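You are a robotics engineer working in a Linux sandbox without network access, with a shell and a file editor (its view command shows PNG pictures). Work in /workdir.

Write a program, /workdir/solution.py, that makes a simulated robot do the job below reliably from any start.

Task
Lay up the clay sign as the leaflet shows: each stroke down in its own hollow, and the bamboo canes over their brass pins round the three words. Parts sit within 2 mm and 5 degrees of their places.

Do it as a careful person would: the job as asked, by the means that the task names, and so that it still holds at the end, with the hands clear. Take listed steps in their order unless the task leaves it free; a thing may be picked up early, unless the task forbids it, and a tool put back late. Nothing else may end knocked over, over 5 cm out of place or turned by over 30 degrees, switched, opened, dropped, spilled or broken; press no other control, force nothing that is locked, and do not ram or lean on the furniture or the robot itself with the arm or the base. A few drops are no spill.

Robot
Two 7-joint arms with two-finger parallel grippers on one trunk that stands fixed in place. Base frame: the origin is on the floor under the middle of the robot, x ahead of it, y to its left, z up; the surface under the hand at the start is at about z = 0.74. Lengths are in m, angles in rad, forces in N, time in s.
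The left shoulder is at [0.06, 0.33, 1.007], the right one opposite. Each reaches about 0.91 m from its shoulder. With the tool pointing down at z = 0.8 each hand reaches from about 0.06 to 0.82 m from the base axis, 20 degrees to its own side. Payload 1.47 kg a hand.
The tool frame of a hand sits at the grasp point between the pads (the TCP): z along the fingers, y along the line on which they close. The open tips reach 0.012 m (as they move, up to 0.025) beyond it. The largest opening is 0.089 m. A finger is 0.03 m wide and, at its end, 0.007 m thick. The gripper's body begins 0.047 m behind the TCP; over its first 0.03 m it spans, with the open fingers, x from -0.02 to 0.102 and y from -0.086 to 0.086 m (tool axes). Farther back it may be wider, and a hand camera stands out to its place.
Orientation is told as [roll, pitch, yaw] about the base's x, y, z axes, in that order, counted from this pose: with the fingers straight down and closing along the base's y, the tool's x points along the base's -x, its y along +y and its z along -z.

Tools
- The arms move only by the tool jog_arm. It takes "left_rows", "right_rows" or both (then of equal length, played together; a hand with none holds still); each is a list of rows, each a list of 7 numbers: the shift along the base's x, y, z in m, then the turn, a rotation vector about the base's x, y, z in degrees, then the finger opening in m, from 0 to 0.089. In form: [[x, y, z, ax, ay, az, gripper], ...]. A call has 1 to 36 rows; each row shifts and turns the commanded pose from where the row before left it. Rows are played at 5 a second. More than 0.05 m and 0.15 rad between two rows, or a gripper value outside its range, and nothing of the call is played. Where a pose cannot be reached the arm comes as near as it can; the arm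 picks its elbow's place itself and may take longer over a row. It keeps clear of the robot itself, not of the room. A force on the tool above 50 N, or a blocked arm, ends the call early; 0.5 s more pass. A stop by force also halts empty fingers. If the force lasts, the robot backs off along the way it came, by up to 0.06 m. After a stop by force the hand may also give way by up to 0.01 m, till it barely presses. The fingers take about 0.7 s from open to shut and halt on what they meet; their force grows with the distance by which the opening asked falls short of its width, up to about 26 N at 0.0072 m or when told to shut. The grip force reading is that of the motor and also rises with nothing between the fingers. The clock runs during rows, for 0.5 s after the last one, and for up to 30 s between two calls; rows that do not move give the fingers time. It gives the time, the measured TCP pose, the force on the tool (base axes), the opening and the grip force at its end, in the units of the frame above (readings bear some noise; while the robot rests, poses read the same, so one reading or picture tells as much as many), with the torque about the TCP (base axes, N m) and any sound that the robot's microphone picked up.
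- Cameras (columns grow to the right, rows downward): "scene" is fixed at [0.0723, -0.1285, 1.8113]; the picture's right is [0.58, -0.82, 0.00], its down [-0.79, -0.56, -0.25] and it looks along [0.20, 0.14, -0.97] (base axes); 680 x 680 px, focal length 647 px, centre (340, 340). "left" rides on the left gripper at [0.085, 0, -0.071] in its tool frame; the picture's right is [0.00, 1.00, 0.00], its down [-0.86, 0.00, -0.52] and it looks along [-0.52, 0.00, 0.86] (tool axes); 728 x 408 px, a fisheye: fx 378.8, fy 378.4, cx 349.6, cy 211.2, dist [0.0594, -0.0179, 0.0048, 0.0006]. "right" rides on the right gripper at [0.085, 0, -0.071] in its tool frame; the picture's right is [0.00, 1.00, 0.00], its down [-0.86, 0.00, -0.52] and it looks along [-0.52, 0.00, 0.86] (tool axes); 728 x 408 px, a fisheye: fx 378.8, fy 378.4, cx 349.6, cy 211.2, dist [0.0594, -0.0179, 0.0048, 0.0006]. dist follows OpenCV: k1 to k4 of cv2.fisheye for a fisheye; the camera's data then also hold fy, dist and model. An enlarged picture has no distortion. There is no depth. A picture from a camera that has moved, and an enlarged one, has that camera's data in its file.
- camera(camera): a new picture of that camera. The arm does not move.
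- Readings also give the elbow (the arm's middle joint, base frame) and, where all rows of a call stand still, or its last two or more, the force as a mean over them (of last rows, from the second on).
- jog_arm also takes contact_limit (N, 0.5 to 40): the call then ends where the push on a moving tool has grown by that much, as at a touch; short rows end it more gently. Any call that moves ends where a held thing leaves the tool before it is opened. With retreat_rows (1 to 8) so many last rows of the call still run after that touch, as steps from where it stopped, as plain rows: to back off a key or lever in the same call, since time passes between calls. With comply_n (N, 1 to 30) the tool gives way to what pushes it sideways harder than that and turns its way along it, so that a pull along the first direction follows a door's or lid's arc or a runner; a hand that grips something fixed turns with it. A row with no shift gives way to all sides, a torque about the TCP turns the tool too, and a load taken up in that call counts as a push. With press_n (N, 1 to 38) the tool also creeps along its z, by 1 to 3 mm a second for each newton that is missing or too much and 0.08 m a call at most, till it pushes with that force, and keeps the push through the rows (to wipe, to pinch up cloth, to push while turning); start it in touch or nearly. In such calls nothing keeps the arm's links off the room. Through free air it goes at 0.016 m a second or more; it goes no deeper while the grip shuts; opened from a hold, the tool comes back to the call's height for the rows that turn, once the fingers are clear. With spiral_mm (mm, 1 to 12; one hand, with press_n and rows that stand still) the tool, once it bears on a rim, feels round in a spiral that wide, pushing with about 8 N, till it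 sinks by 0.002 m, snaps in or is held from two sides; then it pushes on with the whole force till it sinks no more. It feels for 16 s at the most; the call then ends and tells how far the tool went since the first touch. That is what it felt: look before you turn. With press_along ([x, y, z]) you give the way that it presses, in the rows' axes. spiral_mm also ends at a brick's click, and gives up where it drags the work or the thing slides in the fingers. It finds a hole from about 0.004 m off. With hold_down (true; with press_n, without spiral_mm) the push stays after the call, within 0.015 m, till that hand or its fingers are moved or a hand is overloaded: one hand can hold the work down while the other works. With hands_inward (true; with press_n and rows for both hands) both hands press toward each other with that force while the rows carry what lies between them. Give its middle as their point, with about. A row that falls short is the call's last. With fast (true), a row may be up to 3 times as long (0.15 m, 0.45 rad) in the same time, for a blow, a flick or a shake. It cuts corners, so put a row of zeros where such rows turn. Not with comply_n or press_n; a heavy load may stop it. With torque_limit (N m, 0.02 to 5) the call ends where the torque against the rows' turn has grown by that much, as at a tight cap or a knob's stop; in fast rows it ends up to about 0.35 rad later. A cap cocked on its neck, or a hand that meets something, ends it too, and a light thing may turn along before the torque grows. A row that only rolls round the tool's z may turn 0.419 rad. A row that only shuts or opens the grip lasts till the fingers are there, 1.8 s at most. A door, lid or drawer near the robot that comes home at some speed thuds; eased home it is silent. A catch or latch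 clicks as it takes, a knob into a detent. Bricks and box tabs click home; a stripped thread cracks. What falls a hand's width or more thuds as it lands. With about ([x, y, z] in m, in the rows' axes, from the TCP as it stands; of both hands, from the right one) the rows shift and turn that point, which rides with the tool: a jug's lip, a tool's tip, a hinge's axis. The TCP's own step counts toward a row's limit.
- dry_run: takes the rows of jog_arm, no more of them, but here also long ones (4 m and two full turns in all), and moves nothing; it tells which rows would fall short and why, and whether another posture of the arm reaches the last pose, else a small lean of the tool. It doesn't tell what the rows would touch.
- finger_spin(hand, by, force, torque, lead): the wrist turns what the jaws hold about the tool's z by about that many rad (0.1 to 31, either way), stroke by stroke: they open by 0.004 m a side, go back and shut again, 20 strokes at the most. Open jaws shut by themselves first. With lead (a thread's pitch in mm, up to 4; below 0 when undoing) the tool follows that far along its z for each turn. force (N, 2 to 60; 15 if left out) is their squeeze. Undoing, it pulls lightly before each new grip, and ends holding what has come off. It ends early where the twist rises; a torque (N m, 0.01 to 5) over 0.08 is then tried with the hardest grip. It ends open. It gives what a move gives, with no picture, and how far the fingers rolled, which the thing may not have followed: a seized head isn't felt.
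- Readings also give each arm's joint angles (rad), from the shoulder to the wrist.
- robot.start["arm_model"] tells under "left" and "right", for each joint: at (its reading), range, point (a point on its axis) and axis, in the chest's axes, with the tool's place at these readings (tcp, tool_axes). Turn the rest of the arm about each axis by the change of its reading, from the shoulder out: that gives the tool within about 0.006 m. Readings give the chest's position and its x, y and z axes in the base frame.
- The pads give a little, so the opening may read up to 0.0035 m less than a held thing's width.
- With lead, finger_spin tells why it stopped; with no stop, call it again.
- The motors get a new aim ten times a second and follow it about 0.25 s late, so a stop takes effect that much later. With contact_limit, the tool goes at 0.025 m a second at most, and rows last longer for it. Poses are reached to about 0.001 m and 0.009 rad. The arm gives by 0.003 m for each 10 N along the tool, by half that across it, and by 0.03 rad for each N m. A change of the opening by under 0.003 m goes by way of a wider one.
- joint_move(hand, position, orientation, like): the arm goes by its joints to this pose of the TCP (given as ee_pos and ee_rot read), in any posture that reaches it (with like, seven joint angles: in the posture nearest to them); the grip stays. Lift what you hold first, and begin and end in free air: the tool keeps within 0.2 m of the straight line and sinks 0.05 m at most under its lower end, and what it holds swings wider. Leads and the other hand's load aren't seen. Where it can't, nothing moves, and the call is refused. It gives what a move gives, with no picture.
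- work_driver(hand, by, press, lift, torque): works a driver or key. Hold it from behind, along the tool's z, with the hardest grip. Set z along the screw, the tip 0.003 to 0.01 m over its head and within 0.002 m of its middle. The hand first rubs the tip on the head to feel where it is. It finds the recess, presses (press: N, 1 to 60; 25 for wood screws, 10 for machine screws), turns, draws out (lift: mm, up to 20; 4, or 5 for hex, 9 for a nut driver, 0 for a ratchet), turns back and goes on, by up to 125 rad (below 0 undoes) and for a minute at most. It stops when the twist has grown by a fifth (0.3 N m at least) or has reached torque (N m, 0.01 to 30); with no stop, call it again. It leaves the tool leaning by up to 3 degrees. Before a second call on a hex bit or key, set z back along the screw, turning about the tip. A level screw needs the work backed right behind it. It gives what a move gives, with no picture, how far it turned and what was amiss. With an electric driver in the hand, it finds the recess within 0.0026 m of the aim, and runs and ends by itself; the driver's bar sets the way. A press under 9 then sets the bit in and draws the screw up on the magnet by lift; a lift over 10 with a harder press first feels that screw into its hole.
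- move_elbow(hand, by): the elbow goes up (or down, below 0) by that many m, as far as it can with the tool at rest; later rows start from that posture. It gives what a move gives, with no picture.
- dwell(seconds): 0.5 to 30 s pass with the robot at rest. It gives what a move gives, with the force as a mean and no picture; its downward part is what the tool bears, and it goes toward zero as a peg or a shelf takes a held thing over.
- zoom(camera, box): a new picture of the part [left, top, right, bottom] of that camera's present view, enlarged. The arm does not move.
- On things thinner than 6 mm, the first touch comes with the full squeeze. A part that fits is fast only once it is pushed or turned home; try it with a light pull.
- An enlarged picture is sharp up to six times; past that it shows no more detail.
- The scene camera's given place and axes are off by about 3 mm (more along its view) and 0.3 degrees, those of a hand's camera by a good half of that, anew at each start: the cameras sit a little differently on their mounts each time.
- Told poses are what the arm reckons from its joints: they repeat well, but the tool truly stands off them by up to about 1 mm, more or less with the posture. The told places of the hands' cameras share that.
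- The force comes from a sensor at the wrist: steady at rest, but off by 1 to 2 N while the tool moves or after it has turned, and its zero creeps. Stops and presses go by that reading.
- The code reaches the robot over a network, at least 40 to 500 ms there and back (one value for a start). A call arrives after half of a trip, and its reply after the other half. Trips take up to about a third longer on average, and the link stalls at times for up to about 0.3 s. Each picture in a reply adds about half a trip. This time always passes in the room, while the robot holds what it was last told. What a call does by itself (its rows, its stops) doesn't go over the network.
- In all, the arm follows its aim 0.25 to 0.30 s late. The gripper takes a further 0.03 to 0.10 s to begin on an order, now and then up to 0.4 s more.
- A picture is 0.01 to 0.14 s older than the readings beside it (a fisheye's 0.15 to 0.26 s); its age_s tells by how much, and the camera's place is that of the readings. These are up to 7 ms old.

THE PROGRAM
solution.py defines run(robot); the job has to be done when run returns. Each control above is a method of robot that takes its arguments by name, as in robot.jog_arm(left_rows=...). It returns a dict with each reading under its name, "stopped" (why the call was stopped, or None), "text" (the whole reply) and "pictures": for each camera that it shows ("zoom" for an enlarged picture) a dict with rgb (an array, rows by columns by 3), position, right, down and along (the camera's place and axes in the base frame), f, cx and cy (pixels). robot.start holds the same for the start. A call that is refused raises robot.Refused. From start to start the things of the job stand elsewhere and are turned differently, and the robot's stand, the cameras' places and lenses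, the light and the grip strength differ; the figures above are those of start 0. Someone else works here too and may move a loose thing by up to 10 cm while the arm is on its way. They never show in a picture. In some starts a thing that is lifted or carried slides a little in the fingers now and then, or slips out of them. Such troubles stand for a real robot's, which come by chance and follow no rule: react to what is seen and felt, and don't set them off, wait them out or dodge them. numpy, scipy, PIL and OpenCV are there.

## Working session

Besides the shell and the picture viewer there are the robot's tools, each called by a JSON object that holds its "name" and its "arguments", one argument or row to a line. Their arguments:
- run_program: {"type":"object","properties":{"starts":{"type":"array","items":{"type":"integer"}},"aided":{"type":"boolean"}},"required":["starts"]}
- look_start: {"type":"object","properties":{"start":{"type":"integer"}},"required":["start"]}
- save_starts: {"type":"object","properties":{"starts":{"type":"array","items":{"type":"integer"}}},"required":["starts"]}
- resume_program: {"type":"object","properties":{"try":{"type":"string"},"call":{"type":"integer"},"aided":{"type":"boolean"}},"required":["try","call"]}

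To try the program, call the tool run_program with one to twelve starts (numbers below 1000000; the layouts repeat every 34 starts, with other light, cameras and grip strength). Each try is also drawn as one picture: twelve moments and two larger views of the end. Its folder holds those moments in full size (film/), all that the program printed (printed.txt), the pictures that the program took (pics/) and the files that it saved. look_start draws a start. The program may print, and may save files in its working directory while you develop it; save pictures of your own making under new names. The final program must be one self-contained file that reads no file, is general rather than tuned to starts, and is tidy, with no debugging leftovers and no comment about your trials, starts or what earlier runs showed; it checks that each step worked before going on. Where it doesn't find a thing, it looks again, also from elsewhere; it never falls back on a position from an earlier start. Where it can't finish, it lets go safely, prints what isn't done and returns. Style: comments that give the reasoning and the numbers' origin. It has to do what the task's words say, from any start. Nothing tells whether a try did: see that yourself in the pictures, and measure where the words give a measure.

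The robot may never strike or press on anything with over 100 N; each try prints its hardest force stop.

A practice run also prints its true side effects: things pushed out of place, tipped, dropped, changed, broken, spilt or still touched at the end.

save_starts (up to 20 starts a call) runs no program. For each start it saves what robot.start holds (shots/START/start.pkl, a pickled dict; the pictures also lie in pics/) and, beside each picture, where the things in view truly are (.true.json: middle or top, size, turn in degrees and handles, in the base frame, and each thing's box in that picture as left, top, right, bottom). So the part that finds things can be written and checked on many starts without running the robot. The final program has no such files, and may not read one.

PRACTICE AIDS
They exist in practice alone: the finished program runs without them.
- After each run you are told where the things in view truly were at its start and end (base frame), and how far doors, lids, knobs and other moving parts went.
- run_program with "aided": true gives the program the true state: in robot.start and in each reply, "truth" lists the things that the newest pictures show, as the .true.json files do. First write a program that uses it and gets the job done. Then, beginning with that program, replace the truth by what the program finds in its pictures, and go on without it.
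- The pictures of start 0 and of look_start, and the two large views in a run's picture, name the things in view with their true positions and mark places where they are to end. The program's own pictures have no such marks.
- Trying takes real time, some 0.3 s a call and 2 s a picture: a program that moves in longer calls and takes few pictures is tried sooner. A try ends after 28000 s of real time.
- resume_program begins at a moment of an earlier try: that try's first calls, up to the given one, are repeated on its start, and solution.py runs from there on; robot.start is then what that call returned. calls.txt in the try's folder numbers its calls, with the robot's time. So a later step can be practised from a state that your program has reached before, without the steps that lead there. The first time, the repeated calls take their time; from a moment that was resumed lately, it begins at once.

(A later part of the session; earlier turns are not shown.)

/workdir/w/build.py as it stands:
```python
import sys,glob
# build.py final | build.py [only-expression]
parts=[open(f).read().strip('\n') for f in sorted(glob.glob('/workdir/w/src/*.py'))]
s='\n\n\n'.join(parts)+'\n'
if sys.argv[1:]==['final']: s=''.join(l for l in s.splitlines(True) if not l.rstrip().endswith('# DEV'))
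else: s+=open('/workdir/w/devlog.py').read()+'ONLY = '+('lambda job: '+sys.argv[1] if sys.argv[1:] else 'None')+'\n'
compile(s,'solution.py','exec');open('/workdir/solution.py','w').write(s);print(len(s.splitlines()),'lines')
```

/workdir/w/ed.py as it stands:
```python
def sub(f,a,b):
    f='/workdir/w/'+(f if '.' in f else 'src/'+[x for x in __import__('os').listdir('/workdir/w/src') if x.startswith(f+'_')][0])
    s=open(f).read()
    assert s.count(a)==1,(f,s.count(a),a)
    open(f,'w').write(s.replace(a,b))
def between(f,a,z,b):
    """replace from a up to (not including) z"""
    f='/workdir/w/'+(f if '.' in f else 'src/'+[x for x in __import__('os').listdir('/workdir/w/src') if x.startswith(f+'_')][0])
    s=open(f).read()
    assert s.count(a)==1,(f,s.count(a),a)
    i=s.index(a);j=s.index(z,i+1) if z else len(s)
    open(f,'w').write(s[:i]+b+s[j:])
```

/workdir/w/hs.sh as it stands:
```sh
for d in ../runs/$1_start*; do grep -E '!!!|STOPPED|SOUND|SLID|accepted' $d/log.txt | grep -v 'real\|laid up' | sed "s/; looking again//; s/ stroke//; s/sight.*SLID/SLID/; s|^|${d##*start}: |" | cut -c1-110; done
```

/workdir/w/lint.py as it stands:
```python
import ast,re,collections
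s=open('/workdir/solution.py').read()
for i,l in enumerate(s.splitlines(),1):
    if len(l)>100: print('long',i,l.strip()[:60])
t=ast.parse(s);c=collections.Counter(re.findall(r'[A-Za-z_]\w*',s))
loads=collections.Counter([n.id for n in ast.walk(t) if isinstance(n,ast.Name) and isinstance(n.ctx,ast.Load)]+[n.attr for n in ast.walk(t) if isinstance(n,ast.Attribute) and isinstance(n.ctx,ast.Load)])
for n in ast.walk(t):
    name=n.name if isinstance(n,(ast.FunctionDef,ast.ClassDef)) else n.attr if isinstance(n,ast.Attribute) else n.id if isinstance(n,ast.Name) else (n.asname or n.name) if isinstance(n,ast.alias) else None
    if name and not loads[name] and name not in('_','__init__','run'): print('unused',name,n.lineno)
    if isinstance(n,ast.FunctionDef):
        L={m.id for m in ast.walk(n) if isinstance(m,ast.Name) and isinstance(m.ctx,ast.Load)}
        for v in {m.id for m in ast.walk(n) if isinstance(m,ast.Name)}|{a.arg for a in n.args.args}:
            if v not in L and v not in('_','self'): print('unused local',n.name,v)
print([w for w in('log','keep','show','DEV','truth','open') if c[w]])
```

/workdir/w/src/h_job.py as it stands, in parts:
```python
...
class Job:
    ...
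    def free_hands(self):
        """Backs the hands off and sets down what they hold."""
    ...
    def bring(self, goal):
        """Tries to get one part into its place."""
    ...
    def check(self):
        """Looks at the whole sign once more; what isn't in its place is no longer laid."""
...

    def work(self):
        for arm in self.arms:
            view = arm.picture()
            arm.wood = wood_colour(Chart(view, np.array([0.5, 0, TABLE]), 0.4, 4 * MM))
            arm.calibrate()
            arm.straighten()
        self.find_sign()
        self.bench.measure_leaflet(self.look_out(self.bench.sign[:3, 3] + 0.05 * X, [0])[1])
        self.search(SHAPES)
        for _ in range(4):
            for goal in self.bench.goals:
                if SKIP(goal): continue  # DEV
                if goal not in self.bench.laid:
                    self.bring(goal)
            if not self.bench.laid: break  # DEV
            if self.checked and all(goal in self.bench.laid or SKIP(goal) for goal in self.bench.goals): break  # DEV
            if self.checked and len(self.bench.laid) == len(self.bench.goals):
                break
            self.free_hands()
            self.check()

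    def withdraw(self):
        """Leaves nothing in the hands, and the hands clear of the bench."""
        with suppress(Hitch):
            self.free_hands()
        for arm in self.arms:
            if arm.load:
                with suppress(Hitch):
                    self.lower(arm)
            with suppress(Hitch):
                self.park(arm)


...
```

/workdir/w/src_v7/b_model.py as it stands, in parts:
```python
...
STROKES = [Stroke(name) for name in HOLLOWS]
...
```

```bash
cd /workdir/w; cat src/b_model.py; sed -n 1,45p src/a_geom.py
```

```text
# ---------------------------------------------------------------------------
# The kit. Its sizes were measured in enlarged hand-camera pictures, scaled by
# the arm's own travel. The sign's frame has its origin in the middle, on the
# floor of the hollows, with x along the words and y up the characters.
# ---------------------------------------------------------------------------

SIGN_HALF = np.array([203, 77]) * MM
SIGN_BASE = 8 * MM     # thickness of the dark plate under the tiles
TILE_HALF = 56 * MM
TILE_PITCH = 126 * MM
TILE_TOP = 5 * MM      # also the depth of the hollows
PIN_TOP = 11.5 * MM
HOLE_RADIUS = 2 * MM   # for pins of radius 1.5 mm
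PART_HEIGHT = 14 * MM
STROKE_PLAY = 0.7 * MM  # between a stroke and its hollow, on each side
STROKE_CORNER, STROKE_EDGE = 2.1 * MM, 1.5 * MM  # radii of upright and of level edges
CANE_RADIUS = 6 * MM   # a cane is 12 mm wide, flat below and half round above
RIM_SPACING = 4 * MM   # between the points by which the sign is measured
SHARP = 0.03 * MM      # how well a crisp edge is known
COLOURS = ("green", "blue", "red", "bamboo")

# Corners of each hollow in mm from its tile's middle: anticlockwise, down one
# flank and back up the other. The order within a word leaves the fingers room.
HOLLOWS = {
    "angled green": [(-38.65, 13.65), (-39.16, -37.25), (24.68, -36.72), (24.67, -25.44),
                     (-26.86, -24.95), (-27.35, 13.67)],
    "long green": [(-6.13, 41.65), (-6.13, -21.71), (6.18, -21.75), (6.16, 41.65)],
    "short green": [(28.89, 13.55), (28.87, -37.69), (41.17, -37.69), (41.2, 13.48)],
    "angled blue": [(-41.41, 9.92), (-24.67, 9.6), (-28.96, -3.99), (-43.61, -22.28),
                    (-39.29, -26.66), (-19.02, -10.04), (-7.15, 22.57), (-41.8, 20.17)],
    "hooked blue": [(-4.51, 43.64), (-5.05, -28.87), (-14.5, -28.47), (-16.64, -35.3),
                    (7.24, -45.54), (6.71, 43.64)],
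    "curved blue": [(9.79, 0.49), (19.97, -17.94), (39.55, -32.75), (47.68, -19.88),
                    (28.31, -10.03), (15.68, 4.56)],
    "short blue": [(16.97, 9.01), (40.35, 25.11), (30.76, 35.79), (12.26, 14.22)],
    "long red": [(-7.49, 43.77), (-8.04, 8.3), (-18.44, -14.46), (-41.31, -36.03),
                 (-37.53, -40.77), (-9.52, -21.65), (4.07, 5.47), (5.64, 43.4)],
    "curved red": [(5.76, -7.46), (16.02, -27.12), (37.47, -42.79), (45.52, -29.83),
                   (23.94, -18.9), (11.65, -3.64)],
    "short red": [(20.33, 2.25), (46.84, 27.76), (35.96, 37.0), (14.99, 6.83)],
    "drop red": [(-37.86, 17.9), (-33.82, -0.64), (-19.68, 5.53), (-30.6, 21.11)],
}


def rectangle(half, middle=(0, 0)):
    return np.array([(-1, -1), (1, -1), (1, 1), (-1, 1)]) * half + middle


def prism(plan, low, high):
    return Convex(np.vstack([at_height(plan, low), at_height(plan, high)]))


def hollow_outline(name):
    tile = COLOURS.index(name.split()[-1]) - 1
    return np.array(HOLLOWS[name]) * MM + (tile * TILE_PITCH, 0)


def sign_rims():
    """Points on the upper edges of the tiles, normals that point off the white, and tangents."""
    found = [along_outline(outline, RIM_SPACING, margin=2 * MM)
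             for outline in SQUARES + [hollow_outline(name)[::-1] for name in HOLLOWS]]
    points, normals = (np.vstack(part) for part in zip(*found))
    return at_height(points, TILE_TOP), at_height(normals, 0), np.cross(Z, at_height(normals, 0))


class Shape:
    """A solid made of convex pieces; its shells are coarser and 1.5 mm larger."""

    def __init__(self, name, colour, pieces, plans):
        self.name, self.colour = name, colour
        self.pieces = [Convex(piece) for piece in pieces]
        self.shells = [prism(plan, -8 * MM, 8 * MM) for plan in plans]
        self.points = np.vstack([piece.points for piece in self.pieces])
        self.radius = length(self.points).max()
        self.droop = self.radius * 5 * DEG  # allowed for in case it swivels in the fingers
        self.leeway = 1.8 * MM + self.radius * 0.2 * DEG  # the task's 2 mm; lenses err in angle
        self.spacing = np.clip(length(np.ptp(self.points, axis=0)) / 60, 0.4 * MM, 1.2 * MM)

    def outline(self, eye):
        found = []
        for piece in self.pieces:
            points, normals = piece.outline(eye, self.spacing)
            for other in self.pieces:
                if other is not piece:
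                    free = np.isinf(other.entry(eye, points + 0.1 * MM * normals))
                    points, normals = points[free], normals[free]
            found.append((points, normals))
        return [np.vstack(part) for part in zip(*found)]

    def apart(self, first, second):
        """The distance and the angle between two poses, look-alike turns apart."""
        return (length(first[:3, 3] - second[:3, 3]),
                min(length(turn_between(first @ twin, second)) for twin in self.twins))


class Stroke(Shape):
    """A clay stroke. Its frame is at its centre of mass and, in place, parallel to the sign's.

    skin: points on its surface; rests: its directions that can point down when
    it lies; normals: those of the faces that a finger could lie against;
    chord: from end to end; twins: turns that leave it looking the same;
    homes: its place on the sign; entry: height of its foot when it starts to go in;
    marks: the points by which its seat is judged; blur: how vague its edges look.
    """

    flank = PART_HEIGHT - 2 * STROKE_EDGE  # height of the flat of its sides
    entry = TILE_TOP
    blur = SHARP
    bare = TILE_TOP + 0.5 * MM  # left free under the fingertips, so that it can go right in

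    def __init__(self, name):
        outline = inset(hollow_outline(name), STROKE_PLAY)
        moments = cv2.moments(np.float32(outline / MM))
        middle = np.array([moments["m10"], moments["m01"]]) / moments["m00"] * MM
        core = at_height(inset(outline - middle, STROKE_CORNER), 0)
        round_about = np.array([(np.cos(a), np.sin(a)) for a in np.arange(16) * np.pi / 8])
        bead = np.vstack([
            at_height(round_about * (STROKE_CORNER - STROKE_EDGE * (1 - np.cos(a))),
                      side * (PART_HEIGHT / 2 - STROKE_EDGE * (1 - np.sin(a))))
            for a in np.linspace(0, np.pi / 2, 5) for side in (-1, 1)])
        limbs = [[i, i + 1, -i - 2, -i - 1] for i in range(len(core) // 2 - 1)]
        super().__init__(name + " stroke", name.split()[-1],
                         [(core[limb, None] + bead).reshape(-1, 3) for limb in limbs],
                         [inset(outline - middle, -1.5 * MM)[limb] for limb in limbs])
        rim, _ = along_outline(outline - middle, 1.2 * MM, margin=1.2 * MM)
        self.skin = np.vstack([at_height(rim, z * MM) for z in np.linspace(-7, 7, 8)])
        spine = (core + core[::-1])[:len(core) // 2] / 2
        self.chord = unit(spine[-1] - spine[0])
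        hull = outline[ConvexHull(outline).vertices]
        broad = length(np.roll(hull, -1, 0) - hull) > 0.5 * self.radius
        self.rests = [-Z, Z, *at_height(edge_normals(hull)[broad], 0)]
        self.normals = [Z]
        for normal in at_height(np.vstack([edge_normals(outline), edge_normals(hull)]), 0):
            if abs(np.array(self.normals) @ normal).max() < np.cos(1.5 * DEG):
                self.normals.append(normal)
        self.twins = [pose()]
        if len(limbs) == 1:  # mirror symmetric, and alike above and below
            self.twins.append(turn(np.pi * self.chord))
            if abs(length(core[0] - core[3]) - length(core[1] - core[2])) < 0.5 * MM:
                self.twins += [turn(np.pi * Z) @ twin for twin in self.twins]
        self.homes, self.marks = [pose((*middle, PART_HEIGHT / 2))], self.skin


class Cane(Shape):
    """A bamboo cane along x, with the same attributes as a stroke, and rings and holes."""

    flank = 7.2 * MM
    entry = PIN_TOP
    blur = 0.08 * MM
    bare = 3.5 * MM  # the pads must reach the flat of its sides; it slides down the last 1.5 mm

    def __init__(self, name, half, hole, rings, homes):
        arc = np.array([(np.cos(a), np.sin(a)) for a in np.linspace(0, np.pi, 25)])
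        axis = np.array([0, PART_HEIGHT / 2 - CANE_RADIUS])
        foot = np.array([(-6, -6.2), (-5.2, -7), (5.2, -7), (6, -6.2)]) * MM  # chamfered
        section = np.vstack([CANE_RADIUS * arc + axis, foot])

        def at_stations(points, stations):
            return np.vstack([np.c_[np.full(len(points), x), points] for x in stations])

        super().__init__(name, "bamboo", [at_stations(section, (-half, half))],
                         [rectangle(np.array([half, CANE_RADIUS]) + 1.5 * MM)])
        skin = np.vstack([section[:25:4], foot, np.array([(-6, -1.5), (-6, -4), (6, -1.5), (6, -4),
                                                          (-2, -7), (2, -7)]) * MM])
        self.skin = at_stations(skin, np.linspace(-half, half, int(half / (1.5 * MM))))
        flanks = np.array([(y, z) for y in (-6, 6) for z in (-1, -3, -5)]) * MM
        self.rings = at_stations(np.vstack([section[:25:2], flanks]), rings)
        self.ring_normals = at_stations(np.vstack([arc[::2], unit(flanks * (1, 0))]), 0 * rings)
        radial = np.tile(at_height(np.vstack([arc[:-1:3], -arc[:-1:3]]), 0), (2, 1))
        self.marks = np.array([-hole * X, hole * X])
        rims = HOLE_RADIUS * radial + np.repeat(self.marks, 16, axis=0)
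        rims[:, 2] = axis[1] + np.sqrt(CANE_RADIUS ** 2 - rims[:, 1] ** 2)
        self.holes = rims, -radial, np.cross(Z, radial)
        self.chord, self.normals, self.rests = X, [Y, Z], [-Z, Y, -Y]
        self.twins = [pose(), turn(np.pi * Z)]
        self.homes = [pose((x, y, PART_HEIGHT / 2)) @ turn(yaw * Z) for x, y, yaw in homes]


SQUARES = [rectangle(TILE_HALF, (tile * TILE_PITCH, 0)) for tile in (-1, 0, 1)]
RIMS = sign_rims()
TILES = prism(rectangle((TILE_PITCH + TILE_HALF, TILE_HALF)), -5 * MM, TILE_TOP + 1 * MM)
STROKES = [Stroke(name) for name in HOLLOWS]
SHORT_CANE = Cane("short cane", 56 * MM, 36 * MM, np.array([-18, 18]) * MM,
                  [(x * TILE_PITCH, 0, np.pi / 2) for x in (-1.5, -0.5, 0.5, 1.5)])
LONG_CANE = Cane("long cane", 196 * MM, 126 * MM, np.arange(-2.5, 3) * 66 * MM,
                 [(0, y * TILE_PITCH, 0) for y in (0.5, -0.5)])
SHAPES = STROKES + [SHORT_CANE, LONG_CANE]  # in the leaflet's order
PINS = np.vstack([carry(home, cane.marks)[:, :2] for cane in SHAPES[-2:] for home in cane.homes])
"""Lays up the clay sign in the leaflet's order: green, blue and red strokes, short and long canes.

Things are found and measured by fitting models of the kit to edges in the hand
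cameras' pictures. Each part is measured from two sides just before it is gripped,
and again in the fingers, in one picture with the sign. It is lowered by feel, and
the depth that it reaches and one more picture tell that it is in. A part that lies
on its side is turned by passing it from hand to hand; one whose grip doesn't suit
its place is set down and taken anew. Whatever goes amiss raises a Hitch, upon which
the hands are freed and the part is looked for again.
"""

from collections import namedtuple
from contextlib import suppress
from copy import copy
from functools import lru_cache, partial
from itertools import product

import cv2
import numpy as np
from scipy.ndimage import gaussian_filter1d
from scipy.spatial import ConvexHull, KDTree
from scipy.spatial.transform import Rotation

MM = 0.001
DEG = np.pi / 180
QUARTERS = np.arange(4) * np.pi / 2
X, Y, Z = np.eye(3)


# ---------------------------------------------------------------------------
# Poses (4 x 4 matrices) and convex solids
# ---------------------------------------------------------------------------

def pose(position=(0, 0, 0), axes=np.eye(3)):
    result = np.eye(4)
    result[:3, :3], result[:3, 3] = axes, position
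    return result


def turn(vector, about=(0, 0, 0)):
    """The motion that turns by a rotation vector about a point."""
    axes = Rotation.from_rotvec(vector).as_matrix()
    return pose(about - axes @ about, axes)
```

```bash
cd /workdir/w; cat > e51.py <<'E'
from ed import *
between('h','''        for _ in range(4):
            for goal in self.bench.goals:''','''    def withdraw(self):''','''        with suppress(Hitch):  # if the strokes can't be looked over now, they will be at the end
            self.complete(self.bench.goals[:len(STROKES)])
        self.complete(self.bench.goals)

''')
sub('h','''    def work(self):''','''    def complete(self, goals):
        """Works at some goals, in order, till a look at the whole sign finds them reached."""
        for _ in range(4):
            for goal in goals:
                if goal not in self.bench.laid:
                    self.bring(goal)
            if self.checked and all(goal in self.bench.laid for goal in goals):
                return
            self.free_hands()
            self.check()

    def work(self):''')
E
python e51.py && python build.py final && python lint.py && python build.py; export OMP_NUM_THREADS=1 OPENBLAS_NUM_THREADS=1; (timeout 550 python mock.py "list(range(0,34,2))" > mock_a.txt 2>&1 &) ; timeout 550 python mock.py "list(range(1,34,2))" > mock_b.txt 2>&1; sleep 10; cut -c1-150 mock_a.txt mock_b.txt | tail -50
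```

```text
2075 lines
['log', 'keep', 'show']
2196 lines
2 323s ['hooked blue slow 9'] lifts 4 downs 0
0 354s ['hooked blue slow 8'] lifts 9 downs 1
4 368s ['short cane slow 13', 'short cane slow 13'] lifts 5 downs 0
6 344s ['hooked blue slow 6', 'short cane slow 13'] lifts 9 downs 0
8 312s ['hooked blue slow 7'] lifts 6 downs 0
10 323s [] lifts 6 downs 0
12 350s ['long green lean 20/0', 'hooked blue slow 7'] lifts 10 downs 1
14 376s ['short red lean 20/0', 'drop red slow 17'] lifts 8 downs 2
16 356s ['short green lean 21/5', 'angled blue lean 10/0'] lifts 12 downs 2
18 324s [] lifts 6 downs 0
20 323s [] lifts 4 downs 0
22 382s ['short green lean 25/15', 'short blue slow 18'] lifts 8 downs 1
24 396s ['short green lean 22/20', 'short cane lean 20/0', 'short cane slow 11'] lifts 12 downs 2
26 335s [] lifts 5 downs 0
28 332s [] lifts 9 downs 0
     short red j4 l pick.travel -0.06 [ 222  395  823    0    0 -167]
30 328s ['drop red slow 12'] lifts 6 downs 0
32 323s [] lifts 7 downs 0
3 333s [] lifts 10 downs 0
1 357s ['hooked blue slow 8', 'short blue slow 11', 'drop red slow 9'] lifts 6 downs 1
5 319s ['drop red slow 15'] lifts 5 downs 0
7 313s [] lifts 2 downs 0
11 326s ['drop red slow 12'] lifts 6 downs 0
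9 424s ['curved blue slow 9', 'short blue slow 6', 'short cane slow 12'] lifts 7 downs 4
13 337s ['short cane slow 9'] lifts 5 downs 0
15 332s ['hooked blue slow 7', 'short red lean 11/5', 'short red slow 6'] lifts 6 downs 1
17 328s [] lifts 5 downs 1
19 343s ['drop red lean 10/0'] lifts 8 downs 1
23 352s ['curved blue lean 10/10'] lifts 10 downs 1
21 371s ['drop red slow 15'] lifts 13 downs 1
25 337s ['drop red slow 8'] lifts 5 downs 1
27 358s [] lifts 3 downs 3
31 334s ['hooked blue slow 7'] lifts 6 downs 0
29 383s ['drop red slow 7', 'short cane slow 9'] lifts 11 downs 0
33 331s ['short red lean 20/0'] lifts 6 downs 1
```

{"name": "run_program", "arguments": {
  "starts": [40802,40803,40805,40808,40810,40816,40817,40818,40820,40825,40828,40831]
}}

```text
start 40802: the program ran to its end; ended at 602 s after 366 calls; force stops 0; side effects: none; picture: runs/024_start40802/film.png
truly, at the start (base frame, m): three-square sign middle [0.525, 0.11, 0.756], turned -90.0 degrees; long straight green stroke middle [0.497, 0.518, 0.751], turned 58.0 degrees; angled green stroke middle [0.394, 0.372, 0.753], turned 75.0 degrees; short straight green stroke middle [0.55, 0.348, 0.753], turned -64.0 degrees; hooked blue stroke middle [0.316, -0.151, 0.753], turned 158.0 degrees; angled blue stroke middle [0.388, 0.521, 0.749], turned 111.0 degrees; short blue stroke middle [0.493, -0.129, 0.753], turned -7.0 degrees; curved blue stroke middle [0.575, 0.453, 0.753], turned -79.0 degrees; drop red stroke middle [0.314, -0.259, 0.753], turned 107.0 degrees; short red stroke middle [0.286, 0.478, 0.753], turned 85.0 degrees; long curved red stroke middle [0.58, -0.169, 0.753], turned -125.0 degrees; curved red stroke middle [0.399, -0.32, 0.747], turned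 139.0 degrees; short bamboo cane middle [0.627, 0.408, 0.753], turned -5.0 degrees; short bamboo cane middle [0.41, 0.11, 0.753], turned -90.0 degrees; short bamboo cane middle [0.409, -0.101, 0.753], turned -91.0 degrees; short bamboo cane middle [0.456, -0.253, 0.753], turned 101.0 degrees
truly, at the end (base frame, m): three-square sign middle [0.526, 0.109, 0.756], turned -90.0 degrees; long straight green stroke middle [0.536, 0.235, 0.76], turned 90.0 degrees; angled green stroke middle [0.515, 0.242, 0.76], turned -90.0 degrees; short straight green stroke middle [0.514, 0.2, 0.76], turned -90.0 degrees; hooked blue stroke middle [0.525, 0.114, 0.76], turned -90.0 degrees; angled blue stroke middle [0.525, 0.135, 0.76], turned -90.0 degrees; short blue stroke middle [0.548, 0.083, 0.761], turned -90.0 degrees; curved blue stroke middle [0.512, 0.081, 0.761], turned -90.0 degrees; drop red stroke middle [0.537, 0.012, 0.761], turned -90.0 degrees; short red stroke middle [0.546, -0.047, 0.761], turned -90.0 degrees; long curved red stroke middle [0.528, 0.002, 0.761], turned -90.0 degrees; curved red stroke middle [0.504, -0.042, 0.761], turned -90.0 degrees; short bamboo cane middle [0.526, 0.299, 0.76], turned 0.0 degrees; short bamboo cane middle [0.526, 0.173, 0.76], turned 0.0 degrees; short bamboo cane middle [0.526, 0.046, 0.761], turned 0.0 degrees; short bamboo cane middle [0.527, -0.08, 0.761], turned 1.0 degrees
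real 725 cpu 46 pictures 102
The sign is laid up.

start 40803: the program ran to its end; ended at 645 s after 399 calls; force stops 0; side effects: none; picture: runs/024_start40803/film.png
truly, at the start (base frame, m): three-square sign middle [0.475, 0.11, 0.756], turned -90.0 degrees; long straight green stroke middle [0.466, 0.394, 0.753], turned 12.0 degrees; angled green stroke middle [0.304, 0.521, 0.751], turned -7.0 degrees; short straight green stroke middle [0.29, 0.44, 0.753], turned -40.0 degrees; hooked blue stroke middle [0.435, -0.178, 0.753], turned -155.0 degrees; angled blue stroke middle [0.57, 0.495, 0.753], turned 2.0 degrees; short blue stroke middle [0.354, -0.141, 0.753], turned 160.0 degrees; curved blue stroke middle [0.556, 0.413, 0.753], turned 173.0 degrees; drop red stroke middle [0.442, -0.247, 0.753], turned 59.0 degrees; short red stroke middle [0.406, 0.372, 0.753], turned -40.0 degrees; long curved red stroke middle [0.53, -0.169, 0.753], turned -125.0 degrees; curved red stroke middle [0.444, -0.305, 0.75], turned -84.0 degrees; short bamboo cane middle [0.36, 0.255, 0.753], turned -90.0 degrees; short bamboo cane middle [0.36, 0.11, 0.753], turned -90.0 degrees; short bamboo cane middle [0.36, -0.035, 0.753], turned -90.0 degrees; short bamboo cane middle [0.26, -0.248, 0.753], turned 68.0 degrees
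truly, at the end (base frame, m): three-square sign middle [0.475, 0.11, 0.756], turned -90.0 degrees; long straight green stroke middle [0.486, 0.236, 0.76], turned -90.0 degrees; angled green stroke middle [0.464, 0.242, 0.76], turned -90.0 degrees; short straight green stroke middle [0.464, 0.201, 0.76], turned -90.0 degrees; hooked blue stroke middle [0.475, 0.114, 0.76], turned -90.0 degrees; angled blue stroke middle [0.473, 0.136, 0.76], turned -91.0 degrees; short blue stroke middle [0.497, 0.084, 0.76], turned -90.0 degrees; curved blue stroke middle [0.462, 0.081, 0.76], turned -91.0 degrees; drop red stroke middle [0.485, 0.013, 0.761], turned -88.0 degrees; short red stroke middle [0.495, -0.047, 0.761], turned -90.0 degrees; long curved red stroke middle [0.477, 0.002, 0.761], turned -90.0 degrees; curved red stroke middle [0.452, -0.042, 0.761], turned -89.0 degrees; short bamboo cane middle [0.476, 0.299, 0.76], turned -180.0 degrees; short bamboo cane middle [0.476, 0.173, 0.76], turned 0.0 degrees; short bamboo cane middle [0.475, 0.046, 0.76], turned 0.0 degrees; short bamboo cane middle [0.475, -0.08, 0.761], turned -180.0 degrees
real 715 cpu 58 pictures 119
The sign is laid up.

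start 40805: the program ran to its end; ended at 699 s after 384 calls; force stops 0; side effects: none; picture: runs/024_start40805/film.png
truly, at the start (base frame, m): three-square sign middle [0.525, 0.11, 0.756], turned -90.0 degrees; long straight green stroke middle [0.296, 0.508, 0.753], turned 70.0 degrees; angled green stroke middle [0.517, 0.497, 0.753], turned 43.0 degrees; short straight green stroke middle [0.408, 0.34, 0.753], turned -101.0 degrees; hooked blue stroke middle [0.505, -0.28, 0.754], turned -176.0 degrees; angled blue stroke middle [0.555, 0.346, 0.753], turned 86.0 degrees; short blue stroke middle [0.533, -0.13, 0.753], turned 176.0 degrees; curved blue stroke middle [0.764, 0.389, 0.747], turned 145.0 degrees; drop red stroke middle [0.47, -0.118, 0.753], turned -51.0 degrees; short red stroke middle [0.308, 0.342, 0.753], turned -140.0 degrees; long curved red stroke middle [0.377, -0.297, 0.75], turned -68.0 degrees; curved red stroke middle [0.354, -0.16, 0.754], turned -131.0 degrees; short bamboo cane middle [0.316, 0.416, 0.753], turned 164.0 degrees; short bamboo cane middle [0.404, 0.255, 0.753], turned 105.0 degrees; short bamboo cane middle [0.416, -0.126, 0.753], turned -91.0 degrees; short bamboo cane middle [0.306, -0.205, 0.754], turned -90.0 degrees
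truly, at the end (base frame, m): three-square sign middle [0.525, 0.11, 0.756], turned -90.0 degrees; long straight green stroke middle [0.535, 0.236, 0.76], turned 90.0 degrees; angled green stroke middle [0.513, 0.243, 0.76], turned -90.0 degrees; short straight green stroke middle [0.513, 0.201, 0.76], turned -90.0 degrees; hooked blue stroke middle [0.523, 0.114, 0.76], turned -90.0 degrees; angled blue stroke middle [0.522, 0.136, 0.76], turned -90.0 degrees; short blue stroke middle [0.547, 0.084, 0.76], turned -90.0 degrees; curved blue stroke middle [0.511, 0.081, 0.76], turned -90.0 degrees; drop red stroke middle [0.534, 0.013, 0.76], turned -90.0 degrees; short red stroke middle [0.544, -0.046, 0.761], turned -90.0 degrees; long curved red stroke middle [0.526, 0.002, 0.76], turned -90.0 degrees; curved red stroke middle [0.502, -0.042, 0.761], turned -90.0 degrees; short bamboo cane middle [0.524, -0.079, 0.761], turned 180.0 degrees; short bamboo cane middle [0.525, 0.299, 0.76], turned -180.0 degrees; short bamboo cane middle [0.525, 0.173, 0.76], turned 0.0 degrees; short bamboo cane middle [0.524, 0.047, 0.76], turned 0.0 degrees
real 678 cpu 58 pictures 112
The sign is laid up.

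start 40808: the program ran to its end; ended at 751 s after 412 calls; force stops 0; side effects: none; picture: runs/024_start40808/film.png
truly, at the start (base frame, m): three-square sign middle [0.525, 0.11, 0.756], turned -90.0 degrees; long straight green stroke middle [0.577, 0.475, 0.753], turned -92.0 degrees; angled green stroke middle [0.445, 0.374, 0.753], turned -104.0 degrees; short straight green stroke middle [0.274, 0.252, 0.747], turned -174.0 degrees; hooked blue stroke middle [0.407, -0.075, 0.753], turned 163.0 degrees; angled blue stroke middle [0.438, 0.476, 0.753], turned -172.0 degrees; short blue stroke middle [0.502, -0.264, 0.754], turned -172.0 degrees; curved blue stroke middle [0.379, 0.411, 0.753], turned 75.0 degrees; drop red stroke middle [0.501, -0.176, 0.753], turned -57.0 degrees; short red stroke middle [0.534, 0.369, 0.753], turned 53.0 degrees; long curved red stroke middle [0.58, -0.169, 0.753], turned -124.0 degrees; curved red stroke middle [0.377, -0.323, 0.747], turned -135.0 degrees; short bamboo cane middle [0.324, 0.514, 0.752], turned -143.0 degrees; short bamboo cane middle [0.41, 0.11, 0.753], turned -90.0 degrees; short bamboo cane middle [0.454, -0.25, 0.754], turned 103.0 degrees; short bamboo cane middle [0.288, -0.186, 0.753], turned -67.0 degrees
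truly, at the end (base frame, m): three-square sign middle [0.527, 0.109, 0.756], turned -90.0 degrees; long straight green stroke middle [0.536, 0.236, 0.76], turned -90.0 degrees; angled green stroke middle [0.515, 0.243, 0.76], turned -90.0 degrees; short straight green stroke middle [0.514, 0.201, 0.76], turned -90.0 degrees; hooked blue stroke middle [0.526, 0.114, 0.76], turned -90.0 degrees; angled blue stroke middle [0.525, 0.135, 0.76], turned -89.0 degrees; short blue stroke middle [0.549, 0.083, 0.76], turned -90.0 degrees; curved blue stroke middle [0.513, 0.081, 0.76], turned -90.0 degrees; drop red stroke middle [0.537, 0.012, 0.76], turned -90.0 degrees; short red stroke middle [0.547, -0.047, 0.76], turned -90.0 degrees; long curved red stroke middle [0.529, 0.002, 0.76], turned -90.0 degrees; curved red stroke middle [0.504, -0.042, 0.76], turned -90.0 degrees; short bamboo cane middle [0.527, 0.173, 0.76], turned 180.0 degrees; short bamboo cane middle [0.527, 0.299, 0.76], turned 0.0 degrees; short bamboo cane middle [0.527, 0.046, 0.76], turned -180.0 degrees; short bamboo cane middle [0.528, -0.079, 0.76], turned 0.0 degrees
real 873 cpu 53 pictures 116
The sign is laid up.

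start 40810: the program ran to its end; ended at 664 s after 417 calls; force stops 0; side effects: none; picture: runs/024_start40810/film.png
truly, at the start (base frame, m): three-square sign middle [0.471, 0.113, 0.756], turned -89.0 degrees; long straight green stroke middle [0.444, 0.467, 0.753], turned -175.0 degrees; angled green stroke middle [0.531, 0.405, 0.753], turned -8.0 degrees; short straight green stroke middle [0.646, 0.401, 0.747], turned 74.0 degrees; hooked blue stroke middle [0.264, -0.118, 0.753], turned -93.0 degrees; angled blue stroke middle [0.449, 0.358, 0.753], turned 165.0 degrees; short blue stroke middle [0.301, -0.312, 0.747], turned 36.0 degrees; curved blue stroke middle [0.262, 0.366, 0.753], turned 18.0 degrees; drop red stroke middle [0.337, -0.121, 0.753], turned -142.0 degrees; short red stroke middle [0.387, 0.45, 0.753], turned -5.0 degrees; long curved red stroke middle [0.44, -0.335, 0.747], turned 90.0 degrees; curved red stroke middle [0.362, -0.295, 0.751], turned 92.0 degrees; short bamboo cane middle [0.28, 0.419, 0.753], turned -167.0 degrees; short bamboo cane middle [0.356, 0.112, 0.753], turned -89.0 degrees; short bamboo cane middle [0.358, -0.033, 0.753], turned -89.0 degrees; short bamboo cane middle [0.311, -0.2, 0.753], turned -30.0 degrees
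truly, at the end (base frame, m): three-square sign middle [0.471, 0.116, 0.756], turned -89.0 degrees; long straight green stroke middle [0.479, 0.241, 0.76], turned 91.0 degrees; angled green stroke middle [0.457, 0.249, 0.76], turned -89.0 degrees; short straight green stroke middle [0.458, 0.206, 0.76], turned 91.0 degrees; hooked blue stroke middle [0.47, 0.121, 0.76], turned -89.0 degrees; angled blue stroke middle [0.469, 0.142, 0.76], turned -90.0 degrees; short blue stroke middle [0.494, 0.09, 0.76], turned -89.0 degrees; curved blue stroke middle [0.458, 0.087, 0.76], turned -90.0 degrees; drop red stroke middle [0.483, 0.019, 0.76], turned -89.0 degrees; short red stroke middle [0.493, -0.04, 0.76], turned -89.0 degrees; long curved red stroke middle [0.474, 0.008, 0.76], turned -89.0 degrees; curved red stroke middle [0.45, -0.036, 0.76], turned -89.0 degrees; short bamboo cane middle [0.474, -0.073, 0.76], turned -179.0 degrees; short bamboo cane middle [0.469, 0.305, 0.76], turned 1.0 degrees; short bamboo cane middle [0.471, 0.178, 0.76], turned 1.0 degrees; short bamboo cane middle [0.472, 0.053, 0.76], turned 1.0 degrees
real 739 cpu 64 pictures 117
The sign is laid up.

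start 40816: the program ran to its end; ended at 847 s after 481 calls; force stops 0; side effects: none; picture: runs/024_start40816/film.png
truly, at the start (base frame, m): three-square sign middle [0.525, 0.21, 0.756], turned -90.0 degrees; long straight green stroke middle [0.466, 0.542, 0.753], turned -107.0 degrees; angled green stroke middle [0.419, 0.476, 0.753], turned 41.0 degrees; short straight green stroke middle [0.277, 0.356, 0.751], turned 156.0 degrees; hooked blue stroke middle [0.315, -0.092, 0.754], turned -143.0 degrees; angled blue stroke middle [0.277, 0.467, 0.751], turned 4.0 degrees; short blue stroke middle [0.485, -0.169, 0.754], turned 144.0 degrees; curved blue stroke middle [0.614, 0.548, 0.753], turned 170.0 degrees; drop red stroke middle [0.46, -0.084, 0.754], turned -10.0 degrees; short red stroke middle [0.527, 0.54, 0.753], turned 93.0 degrees; long curved red stroke middle [0.58, -0.069, 0.754], turned -125.0 degrees; curved red stroke middle [0.49, -0.242, 0.747], turned -149.0 degrees; short bamboo cane middle [0.41, 0.355, 0.753], turned -90.0 degrees; short bamboo cane middle [0.29, 0.176, 0.753], turned -88.0 degrees; short bamboo cane middle [0.41, 0.065, 0.754], turned -90.0 degrees; short bamboo cane middle [0.338, -0.2, 0.753], turned 56.0 degrees
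truly, at the end (base frame, m): three-square sign middle [0.527, 0.21, 0.756], turned -90.0 degrees; long straight green stroke middle [0.537, 0.336, 0.76], turned -90.0 degrees; angled green stroke middle [0.515, 0.342, 0.76], turned -90.0 degrees; short straight green stroke middle [0.516, 0.301, 0.76], turned 90.0 degrees; hooked blue stroke middle [0.526, 0.215, 0.76], turned -90.0 degrees; angled blue stroke middle [0.525, 0.235, 0.76], turned -91.0 degrees; short blue stroke middle [0.549, 0.184, 0.76], turned -90.0 degrees; curved blue stroke middle [0.513, 0.181, 0.76], turned -90.0 degrees; drop red stroke middle [0.537, 0.112, 0.761], turned -89.0 degrees; short red stroke middle [0.547, 0.053, 0.761], turned -90.0 degrees; long curved red stroke middle [0.529, 0.102, 0.761], turned -90.0 degrees; curved red stroke middle [0.504, 0.058, 0.761], turned -90.0 degrees; short bamboo cane middle [0.527, 0.399, 0.76], turned -180.0 degrees; short bamboo cane middle [0.527, 0.147, 0.76], turned -180.0 degrees; short bamboo cane middle [0.528, 0.273, 0.76], turned 0.0 degrees; short bamboo cane middle [0.527, 0.021, 0.761], turned 0.0 degrees
real 854 cpu 78 pictures 129
The sign is laid up.

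start 40817: the program ran to its end; ended at 710 s after 409 calls; force stops 0; side effects: none; picture: runs/024_start40817/film.png
truly, at the start (base frame, m): three-square sign middle [0.475, 0.11, 0.756], turned -90.0 degrees; long straight green stroke middle [0.583, 0.462, 0.751], turned -145.0 degrees; angled green stroke middle [0.433, 0.414, 0.753], turned -75.0 degrees; short straight green stroke middle [0.523, 0.485, 0.753], turned 160.0 degrees; hooked blue stroke middle [0.249, -0.151, 0.754], turned 153.0 degrees; angled blue stroke middle [0.348, 0.416, 0.753], turned 75.0 degrees; short blue stroke middle [0.262, -0.288, 0.754], turned 10.0 degrees; curved blue stroke middle [0.358, 0.347, 0.753], turned -168.0 degrees; drop red stroke middle [0.519, -0.308, 0.747], turned -123.0 degrees; short red stroke middle [0.266, 0.449, 0.753], turned 90.0 degrees; long curved red stroke middle [0.53, -0.169, 0.754], turned -125.0 degrees; curved red stroke middle [0.38, -0.195, 0.754], turned 148.0 degrees; short bamboo cane middle [0.36, 0.255, 0.753], turned -90.0 degrees; short bamboo cane middle [0.358, 0.13, 0.753], turned -97.0 degrees; short bamboo cane middle [0.424, -0.313, 0.751], turned 33.0 degrees; short bamboo cane middle [0.349, -0.083, 0.754], turned -82.0 degrees
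truly, at the end (base frame, m): three-square sign middle [0.476, 0.11, 0.756], turned -90.0 degrees; long straight green stroke middle [0.486, 0.236, 0.76], turned 90.0 degrees; angled green stroke middle [0.464, 0.244, 0.76], turned -90.0 degrees; short straight green stroke middle [0.463, 0.201, 0.76], turned 90.0 degrees; hooked blue stroke middle [0.475, 0.114, 0.76], turned -90.0 degrees; angled blue stroke middle [0.474, 0.136, 0.76], turned -90.0 degrees; short blue stroke middle [0.498, 0.084, 0.76], turned -89.0 degrees; curved blue stroke middle [0.462, 0.081, 0.76], turned -90.0 degrees; drop red stroke middle [0.486, 0.013, 0.761], turned -89.0 degrees; short red stroke middle [0.495, -0.046, 0.761], turned -90.0 degrees; long curved red stroke middle [0.477, 0.002, 0.761], turned -90.0 degrees; curved red stroke middle [0.452, -0.042, 0.761], turned -90.0 degrees; short bamboo cane middle [0.476, 0.299, 0.76], turned 180.0 degrees; short bamboo cane middle [0.476, 0.174, 0.76], turned 0.0 degrees; short bamboo cane middle [0.476, -0.079, 0.761], turned 180.0 degrees; short bamboo cane middle [0.476, 0.047, 0.76], turned 0.0 degrees
real 743 cpu 52 pictures 116
The sign is laid up.

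start 40818: the program ran to its end; ended at 703 s after 367 calls; force stops 0; side effects: none; picture: runs/024_start40818/film.png
truly, at the start (base frame, m): three-square sign middle [0.515, 0.114, 0.756], turned -90.0 degrees; long straight green stroke middle [0.689, 0.5, 0.747], turned -54.0 degrees; angled green stroke middle [0.646, 0.421, 0.75], turned -107.0 degrees; short straight green stroke middle [0.5, 0.441, 0.753], turned 73.0 degrees; hooked blue stroke middle [0.426, -0.237, 0.754], turned 100.0 degrees; angled blue stroke middle [0.42, 0.508, 0.753], turned 74.0 degrees; short blue stroke middle [0.345, -0.312, 0.747], turned -169.0 degrees; curved blue stroke middle [0.413, 0.387, 0.753], turned 3.0 degrees; drop red stroke middle [0.328, -0.153, 0.754], turned -100.0 degrees; short red stroke middle [0.288, 0.397, 0.753], turned 4.0 degrees; long curved red stroke middle [0.57, -0.165, 0.754], turned -125.0 degrees; curved red stroke middle [0.526, -0.324, 0.747], turned -116.0 degrees; short bamboo cane middle [0.401, 0.26, 0.753], turned -90.0 degrees; short bamboo cane middle [0.4, 0.115, 0.753], turned -90.0 degrees; short bamboo cane middle [0.4, -0.03, 0.754], turned -90.0 degrees; short bamboo cane middle [0.297, -0.2, 0.754], turned -90.0 degrees
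truly, at the end (base frame, m): three-square sign middle [0.516, 0.114, 0.756], turned -90.0 degrees; long straight green stroke middle [0.527, 0.239, 0.76], turned -90.0 degrees; angled green stroke middle [0.505, 0.247, 0.76], turned -90.0 degrees; short straight green stroke middle [0.504, 0.205, 0.76], turned 90.0 degrees; hooked blue stroke middle [0.516, 0.119, 0.76], turned -90.0 degrees; angled blue stroke middle [0.514, 0.14, 0.76], turned -90.0 degrees; short blue stroke middle [0.539, 0.088, 0.761], turned -90.0 degrees; curved blue stroke middle [0.502, 0.085, 0.761], turned -90.0 degrees; drop red stroke middle [0.526, 0.017, 0.761], turned -90.0 degrees; short red stroke middle [0.535, -0.043, 0.761], turned -90.0 degrees; long curved red stroke middle [0.518, 0.006, 0.761], turned -90.0 degrees; curved red stroke middle [0.494, -0.038, 0.761], turned -90.0 degrees; short bamboo cane middle [0.517, 0.302, 0.76], turned 180.0 degrees; short bamboo cane middle [0.517, 0.176, 0.76], turned 0.0 degrees; short bamboo cane middle [0.516, 0.051, 0.761], turned 0.0 degrees; short bamboo cane middle [0.516, -0.076, 0.761], turned 0.0 degrees
real 672 cpu 46 pictures 102
The sign is laid up.

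start 40820: the program ran to its end; ended at 629 s after 395 calls; force stops 0; side effects: none; picture: runs/024_start40820/film.png
truly, at the start (base frame, m): three-square sign middle [0.475, 0.16, 0.756], turned -90.0 degrees; long straight green stroke middle [0.584, 0.485, 0.751], turned 155.0 degrees; angled green stroke middle [0.248, 0.56, 0.753], turned 78.0 degrees; short straight green stroke middle [0.539, 0.453, 0.753], turned 174.0 degrees; hooked blue stroke middle [0.372, -0.095, 0.753], turned -72.0 degrees; angled blue stroke middle [0.479, 0.561, 0.753], turned -23.0 degrees; short blue stroke middle [0.477, -0.211, 0.753], turned 99.0 degrees; curved blue stroke middle [0.561, 0.558, 0.753], turned 121.0 degrees; drop red stroke middle [0.433, -0.253, 0.747], turned 111.0 degrees; short red stroke middle [0.422, 0.484, 0.753], turned -34.0 degrees; long curved red stroke middle [0.53, -0.119, 0.754], turned -125.0 degrees; curved red stroke middle [0.408, -0.199, 0.754], turned 21.0 degrees; short bamboo cane middle [0.278, 0.443, 0.753], turned -151.0 degrees; short bamboo cane middle [0.423, 0.418, 0.753], turned -163.0 degrees; short bamboo cane middle [0.357, 0.049, 0.753], turned -71.0 degrees; short bamboo cane middle [0.27, -0.231, 0.753], turned 37.0 degrees
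truly, at the end (base frame, m): three-square sign middle [0.478, 0.159, 0.756], turned -90.0 degrees; long straight green stroke middle [0.487, 0.285, 0.76], turned -90.0 degrees; angled green stroke middle [0.466, 0.292, 0.76], turned -90.0 degrees; short straight green stroke middle [0.466, 0.25, 0.76], turned 90.0 degrees; hooked blue stroke middle [0.477, 0.164, 0.76], turned -90.0 degrees; angled blue stroke middle [0.475, 0.185, 0.76], turned -91.0 degrees; short blue stroke middle [0.5, 0.133, 0.76], turned -90.0 degrees; curved blue stroke middle [0.464, 0.131, 0.76], turned -91.0 degrees; drop red stroke middle [0.489, 0.063, 0.76], turned -90.0 degrees; short red stroke middle [0.498, 0.003, 0.76], turned -90.0 degrees; long curved red stroke middle [0.48, 0.052, 0.76], turned -90.0 degrees; curved red stroke middle [0.455, 0.008, 0.76], turned -90.0 degrees; short bamboo cane middle [0.478, -0.029, 0.761], turned -180.0 degrees; short bamboo cane middle [0.477, 0.349, 0.76], turned -180.0 degrees; short bamboo cane middle [0.477, 0.223, 0.76], turned 0.0 degrees; short bamboo cane middle [0.478, 0.096, 0.76], turned 0.0 degrees
real 933 cpu 54 pictures 110
The sign is laid up.

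start 40825: the program ran to its end; ended at 620 s after 399 calls; force stops 0; side effects: none; picture: runs/024_start40825/film.png
truly, at the start (base frame, m): three-square sign middle [0.575, 0.11, 0.756], turned -90.0 degrees; long straight green stroke middle [0.493, 0.464, 0.753], turned -70.0 degrees; angled green stroke middle [0.545, 0.39, 0.753], turned -57.0 degrees; short straight green stroke middle [0.347, 0.366, 0.753], turned -101.0 degrees; hooked blue stroke middle [0.362, -0.225, 0.754], turned -161.0 degrees; angled blue stroke middle [0.355, 0.454, 0.753], turned -37.0 degrees; short blue stroke middle [0.465, -0.128, 0.754], turned 146.0 degrees; curved blue stroke middle [0.728, 0.371, 0.747], turned 42.0 degrees; drop red stroke middle [0.456, -0.176, 0.754], turned 50.0 degrees; short red stroke middle [0.421, 0.481, 0.753], turned -127.0 degrees; long curved red stroke middle [0.63, -0.169, 0.754], turned -125.0 degrees; curved red stroke middle [0.509, -0.188, 0.754], turned -49.0 degrees; short bamboo cane middle [0.46, 0.255, 0.753], turned -90.0 degrees; short bamboo cane middle [0.46, 0.11, 0.753], turned -90.0 degrees; short bamboo cane middle [0.46, -0.035, 0.754], turned -90.0 degrees; short bamboo cane middle [0.487, -0.289, 0.754], turned -10.0 degrees
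truly, at the end (base frame, m): three-square sign middle [0.577, 0.11, 0.756], turned -90.0 degrees; long straight green stroke middle [0.587, 0.236, 0.76], turned -90.0 degrees; angled green stroke middle [0.565, 0.244, 0.76], turned -90.0 degrees; short straight green stroke middle [0.565, 0.201, 0.76], turned -90.0 degrees; hooked blue stroke middle [0.576, 0.115, 0.76], turned -89.0 degrees; angled blue stroke middle [0.575, 0.136, 0.76], turned -90.0 degrees; short blue stroke middle [0.599, 0.084, 0.761], turned -90.0 degrees; curved blue stroke middle [0.563, 0.081, 0.761], turned -90.0 degrees; drop red stroke middle [0.587, 0.013, 0.761], turned -90.0 degrees; short red stroke middle [0.597, -0.047, 0.761], turned -90.0 degrees; long curved red stroke middle [0.579, 0.002, 0.761], turned -90.0 degrees; curved red stroke middle [0.554, -0.041, 0.761], turned -90.0 degrees; short bamboo cane middle [0.577, 0.299, 0.76], turned 180.0 degrees; short bamboo cane middle [0.577, 0.173, 0.76], turned 0.0 degrees; short bamboo cane middle [0.577, 0.047, 0.761], turned 0.0 degrees; short bamboo cane middle [0.577, -0.079, 0.761], turned 0.0 degrees
real 776 cpu 52 pictures 111
The sign is laid up.

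start 40828: the program ran to its end; ended at 768 s after 431 calls; force stops 0; side effects: none; picture: runs/024_start40828/film.png
truly, at the start (base frame, m): three-square sign middle [0.475, 0.16, 0.756], turned -90.0 degrees; long straight green stroke middle [0.421, 0.459, 0.753], turned 46.0 degrees; angled green stroke middle [0.656, 0.545, 0.747], turned -34.0 degrees; short straight green stroke middle [0.368, 0.554, 0.753], turned 9.0 degrees; hooked blue stroke middle [0.352, -0.237, 0.754], turned 24.0 degrees; angled blue stroke middle [0.337, 0.481, 0.753], turned -107.0 degrees; short blue stroke middle [0.335, -0.096, 0.754], turned 58.0 degrees; curved blue stroke middle [0.487, 0.49, 0.753], turned -87.0 degrees; drop red stroke middle [0.515, -0.079, 0.754], turned 1.0 degrees; short red stroke middle [0.257, 0.469, 0.753], turned -10.0 degrees; long curved red stroke middle [0.435, -0.133, 0.754], turned -8.0 degrees; curved red stroke middle [0.423, -0.231, 0.754], turned -79.0 degrees; short bamboo cane middle [0.231, 0.248, 0.752], turned 107.0 degrees; short bamboo cane middle [0.36, 0.16, 0.753], turned -90.0 degrees; short bamboo cane middle [0.36, 0.015, 0.753], turned -90.0 degrees; short bamboo cane middle [0.256, -0.215, 0.754], turned -125.0 degrees
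truly, at the end (base frame, m): three-square sign middle [0.477, 0.16, 0.756], turned -90.0 degrees; long straight green stroke middle [0.486, 0.286, 0.76], turned -89.0 degrees; angled green stroke middle [0.464, 0.293, 0.76], turned -90.0 degrees; short straight green stroke middle [0.465, 0.251, 0.76], turned -90.0 degrees; hooked blue stroke middle [0.476, 0.165, 0.76], turned -90.0 degrees; angled blue stroke middle [0.475, 0.186, 0.76], turned -90.0 degrees; short blue stroke middle [0.5, 0.134, 0.76], turned -90.0 degrees; curved blue stroke middle [0.463, 0.131, 0.76], turned -90.0 degrees; drop red stroke middle [0.488, 0.063, 0.76], turned -89.0 degrees; short red stroke middle [0.498, 0.003, 0.76], turned -90.0 degrees; long curved red stroke middle [0.479, 0.051, 0.76], turned -89.0 degrees; curved red stroke middle [0.455, 0.008, 0.76], turned -90.0 degrees; short bamboo cane middle [0.477, 0.097, 0.76], turned 0.0 degrees; short bamboo cane middle [0.476, 0.348, 0.76], turned 1.0 degrees; short bamboo cane middle [0.476, 0.223, 0.76], turned 0.0 degrees; short bamboo cane middle [0.478, -0.029, 0.76], turned 0.0 degrees
real 803 cpu 56 pictures 123
The sign is laid up.

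start 40831: the program ran to its end; ended at 695 s after 415 calls; force stops 0; side effects: none; picture: runs/024_start40831/film.png
truly, at the start (base frame, m): three-square sign middle [0.525, 0.16, 0.756], turned -90.0 degrees; long straight green stroke middle [0.646, 0.42, 0.75], turned 47.0 degrees; angled green stroke middle [0.561, 0.501, 0.753], turned -3.0 degrees; short straight green stroke middle [0.353, 0.432, 0.753], turned 163.0 degrees; hooked blue stroke middle [0.419, -0.16, 0.753], turned 74.0 degrees; angled blue stroke middle [0.304, 0.518, 0.753], turned 171.0 degrees; short blue stroke middle [0.561, -0.202, 0.753], turned -102.0 degrees; curved blue stroke middle [0.687, 0.506, 0.747], turned -81.0 degrees; drop red stroke middle [0.327, -0.15, 0.753], turned -155.0 degrees; short red stroke middle [0.294, 0.434, 0.753], turned -109.0 degrees; long curved red stroke middle [0.502, -0.117, 0.753], turned -176.0 degrees; curved red stroke middle [0.486, -0.235, 0.753], turned 88.0 degrees; short bamboo cane middle [0.41, 0.564, 0.753], turned -33.0 degrees; short bamboo cane middle [0.41, 0.16, 0.753], turned -90.0 degrees; short bamboo cane middle [0.406, -0.027, 0.753], turned -108.0 degrees; short bamboo cane middle [0.324, -0.232, 0.753], turned 68.0 degrees
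truly, at the end (base frame, m): three-square sign middle [0.527, 0.16, 0.756], turned -90.0 degrees; long straight green stroke middle [0.537, 0.286, 0.76], turned -90.0 degrees; angled green stroke middle [0.514, 0.292, 0.76], turned -90.0 degrees; short straight green stroke middle [0.514, 0.251, 0.76], turned 90.0 degrees; hooked blue stroke middle [0.525, 0.165, 0.76], turned -90.0 degrees; angled blue stroke middle [0.524, 0.186, 0.76], turned -91.0 degrees; short blue stroke middle [0.549, 0.133, 0.76], turned -90.0 degrees; curved blue stroke middle [0.512, 0.131, 0.76], turned -90.0 degrees; drop red stroke middle [0.537, 0.062, 0.761], turned -89.0 degrees; short red stroke middle [0.546, 0.004, 0.761], turned -90.0 degrees; long curved red stroke middle [0.529, 0.052, 0.761], turned -90.0 degrees; curved red stroke middle [0.503, 0.008, 0.761], turned -90.0 degrees; short bamboo cane middle [0.527, -0.029, 0.761], turned 179.0 degrees; short bamboo cane middle [0.527, 0.349, 0.76], turned 0.0 degrees; short bamboo cane middle [0.526, 0.223, 0.76], turned 0.0 degrees; short bamboo cane middle [0.527, 0.097, 0.76], turned -180.0 degrees
real 795 cpu 52 pictures 117
The sign is laid up.
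```

```bash
cd /workdir/w; cp -r src src_v8; export OMP_NUM_THREADS=1 OPENBLAS_NUM_THREADS=1; sh hs.sh 024 | cut -c1-140 | head -70; python fin.py 024; ls -la m.png
```

```text
40803: 418 !!! short cane: it isn't where it was
40803: 622 accepted
40803: 630 accepted
40803: 641 accepted
40805: 209 SLID moved [1.3 -0.3 -0.3 0 2 0.2]  #49
40808: 263 !!! curved blue: it slipped out of the fingers
40808: 337 SLID moved [-0.6 0.8 -0.1 0 -0.4 -6.4]  #64
40810: 64 SLID moved [-3.1 -0.3 0.8 0 4.7 1.5]  #31
40810: 203 SLID moved [5.8 -0.1 0.6 0 -0.8 -0.4]  #53
40810: 213 !!! curved blue: it doesn't seem to lie right
40810: 423 SLID moved [4.1 -0.1 0.1 0 -0.1 0.1]  #82
40810: 429 SLID moved [-5.5 -0.1 0.2 0 0.2 2.4]  #83
40816: 570 !!! short cane: it doesn't seem to lie right
40816: 575 accepted
40816: 640 !!! short cane: something is in the fingers' way
40816: 678 !!! short cane: something is in the fingers' way
40817: 554 !!! short cane: it isn't where it was
40825: 424 accepted
40828: 398 SLID moved [3.1 -0.1 0.3 0 3.7 1.3]  #72
40828: 431 !!! short red: it isn't where it was
40828: 650 !!! short cane: it doesn't seem to lie right
40828: 655 accepted
40831: 111 !!! long green: it isn't where it was
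40831: 295 !!! short blue: it isn't where it was
-rw-r--r-- 1 agent agent 1571402 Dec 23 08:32 m.png
```

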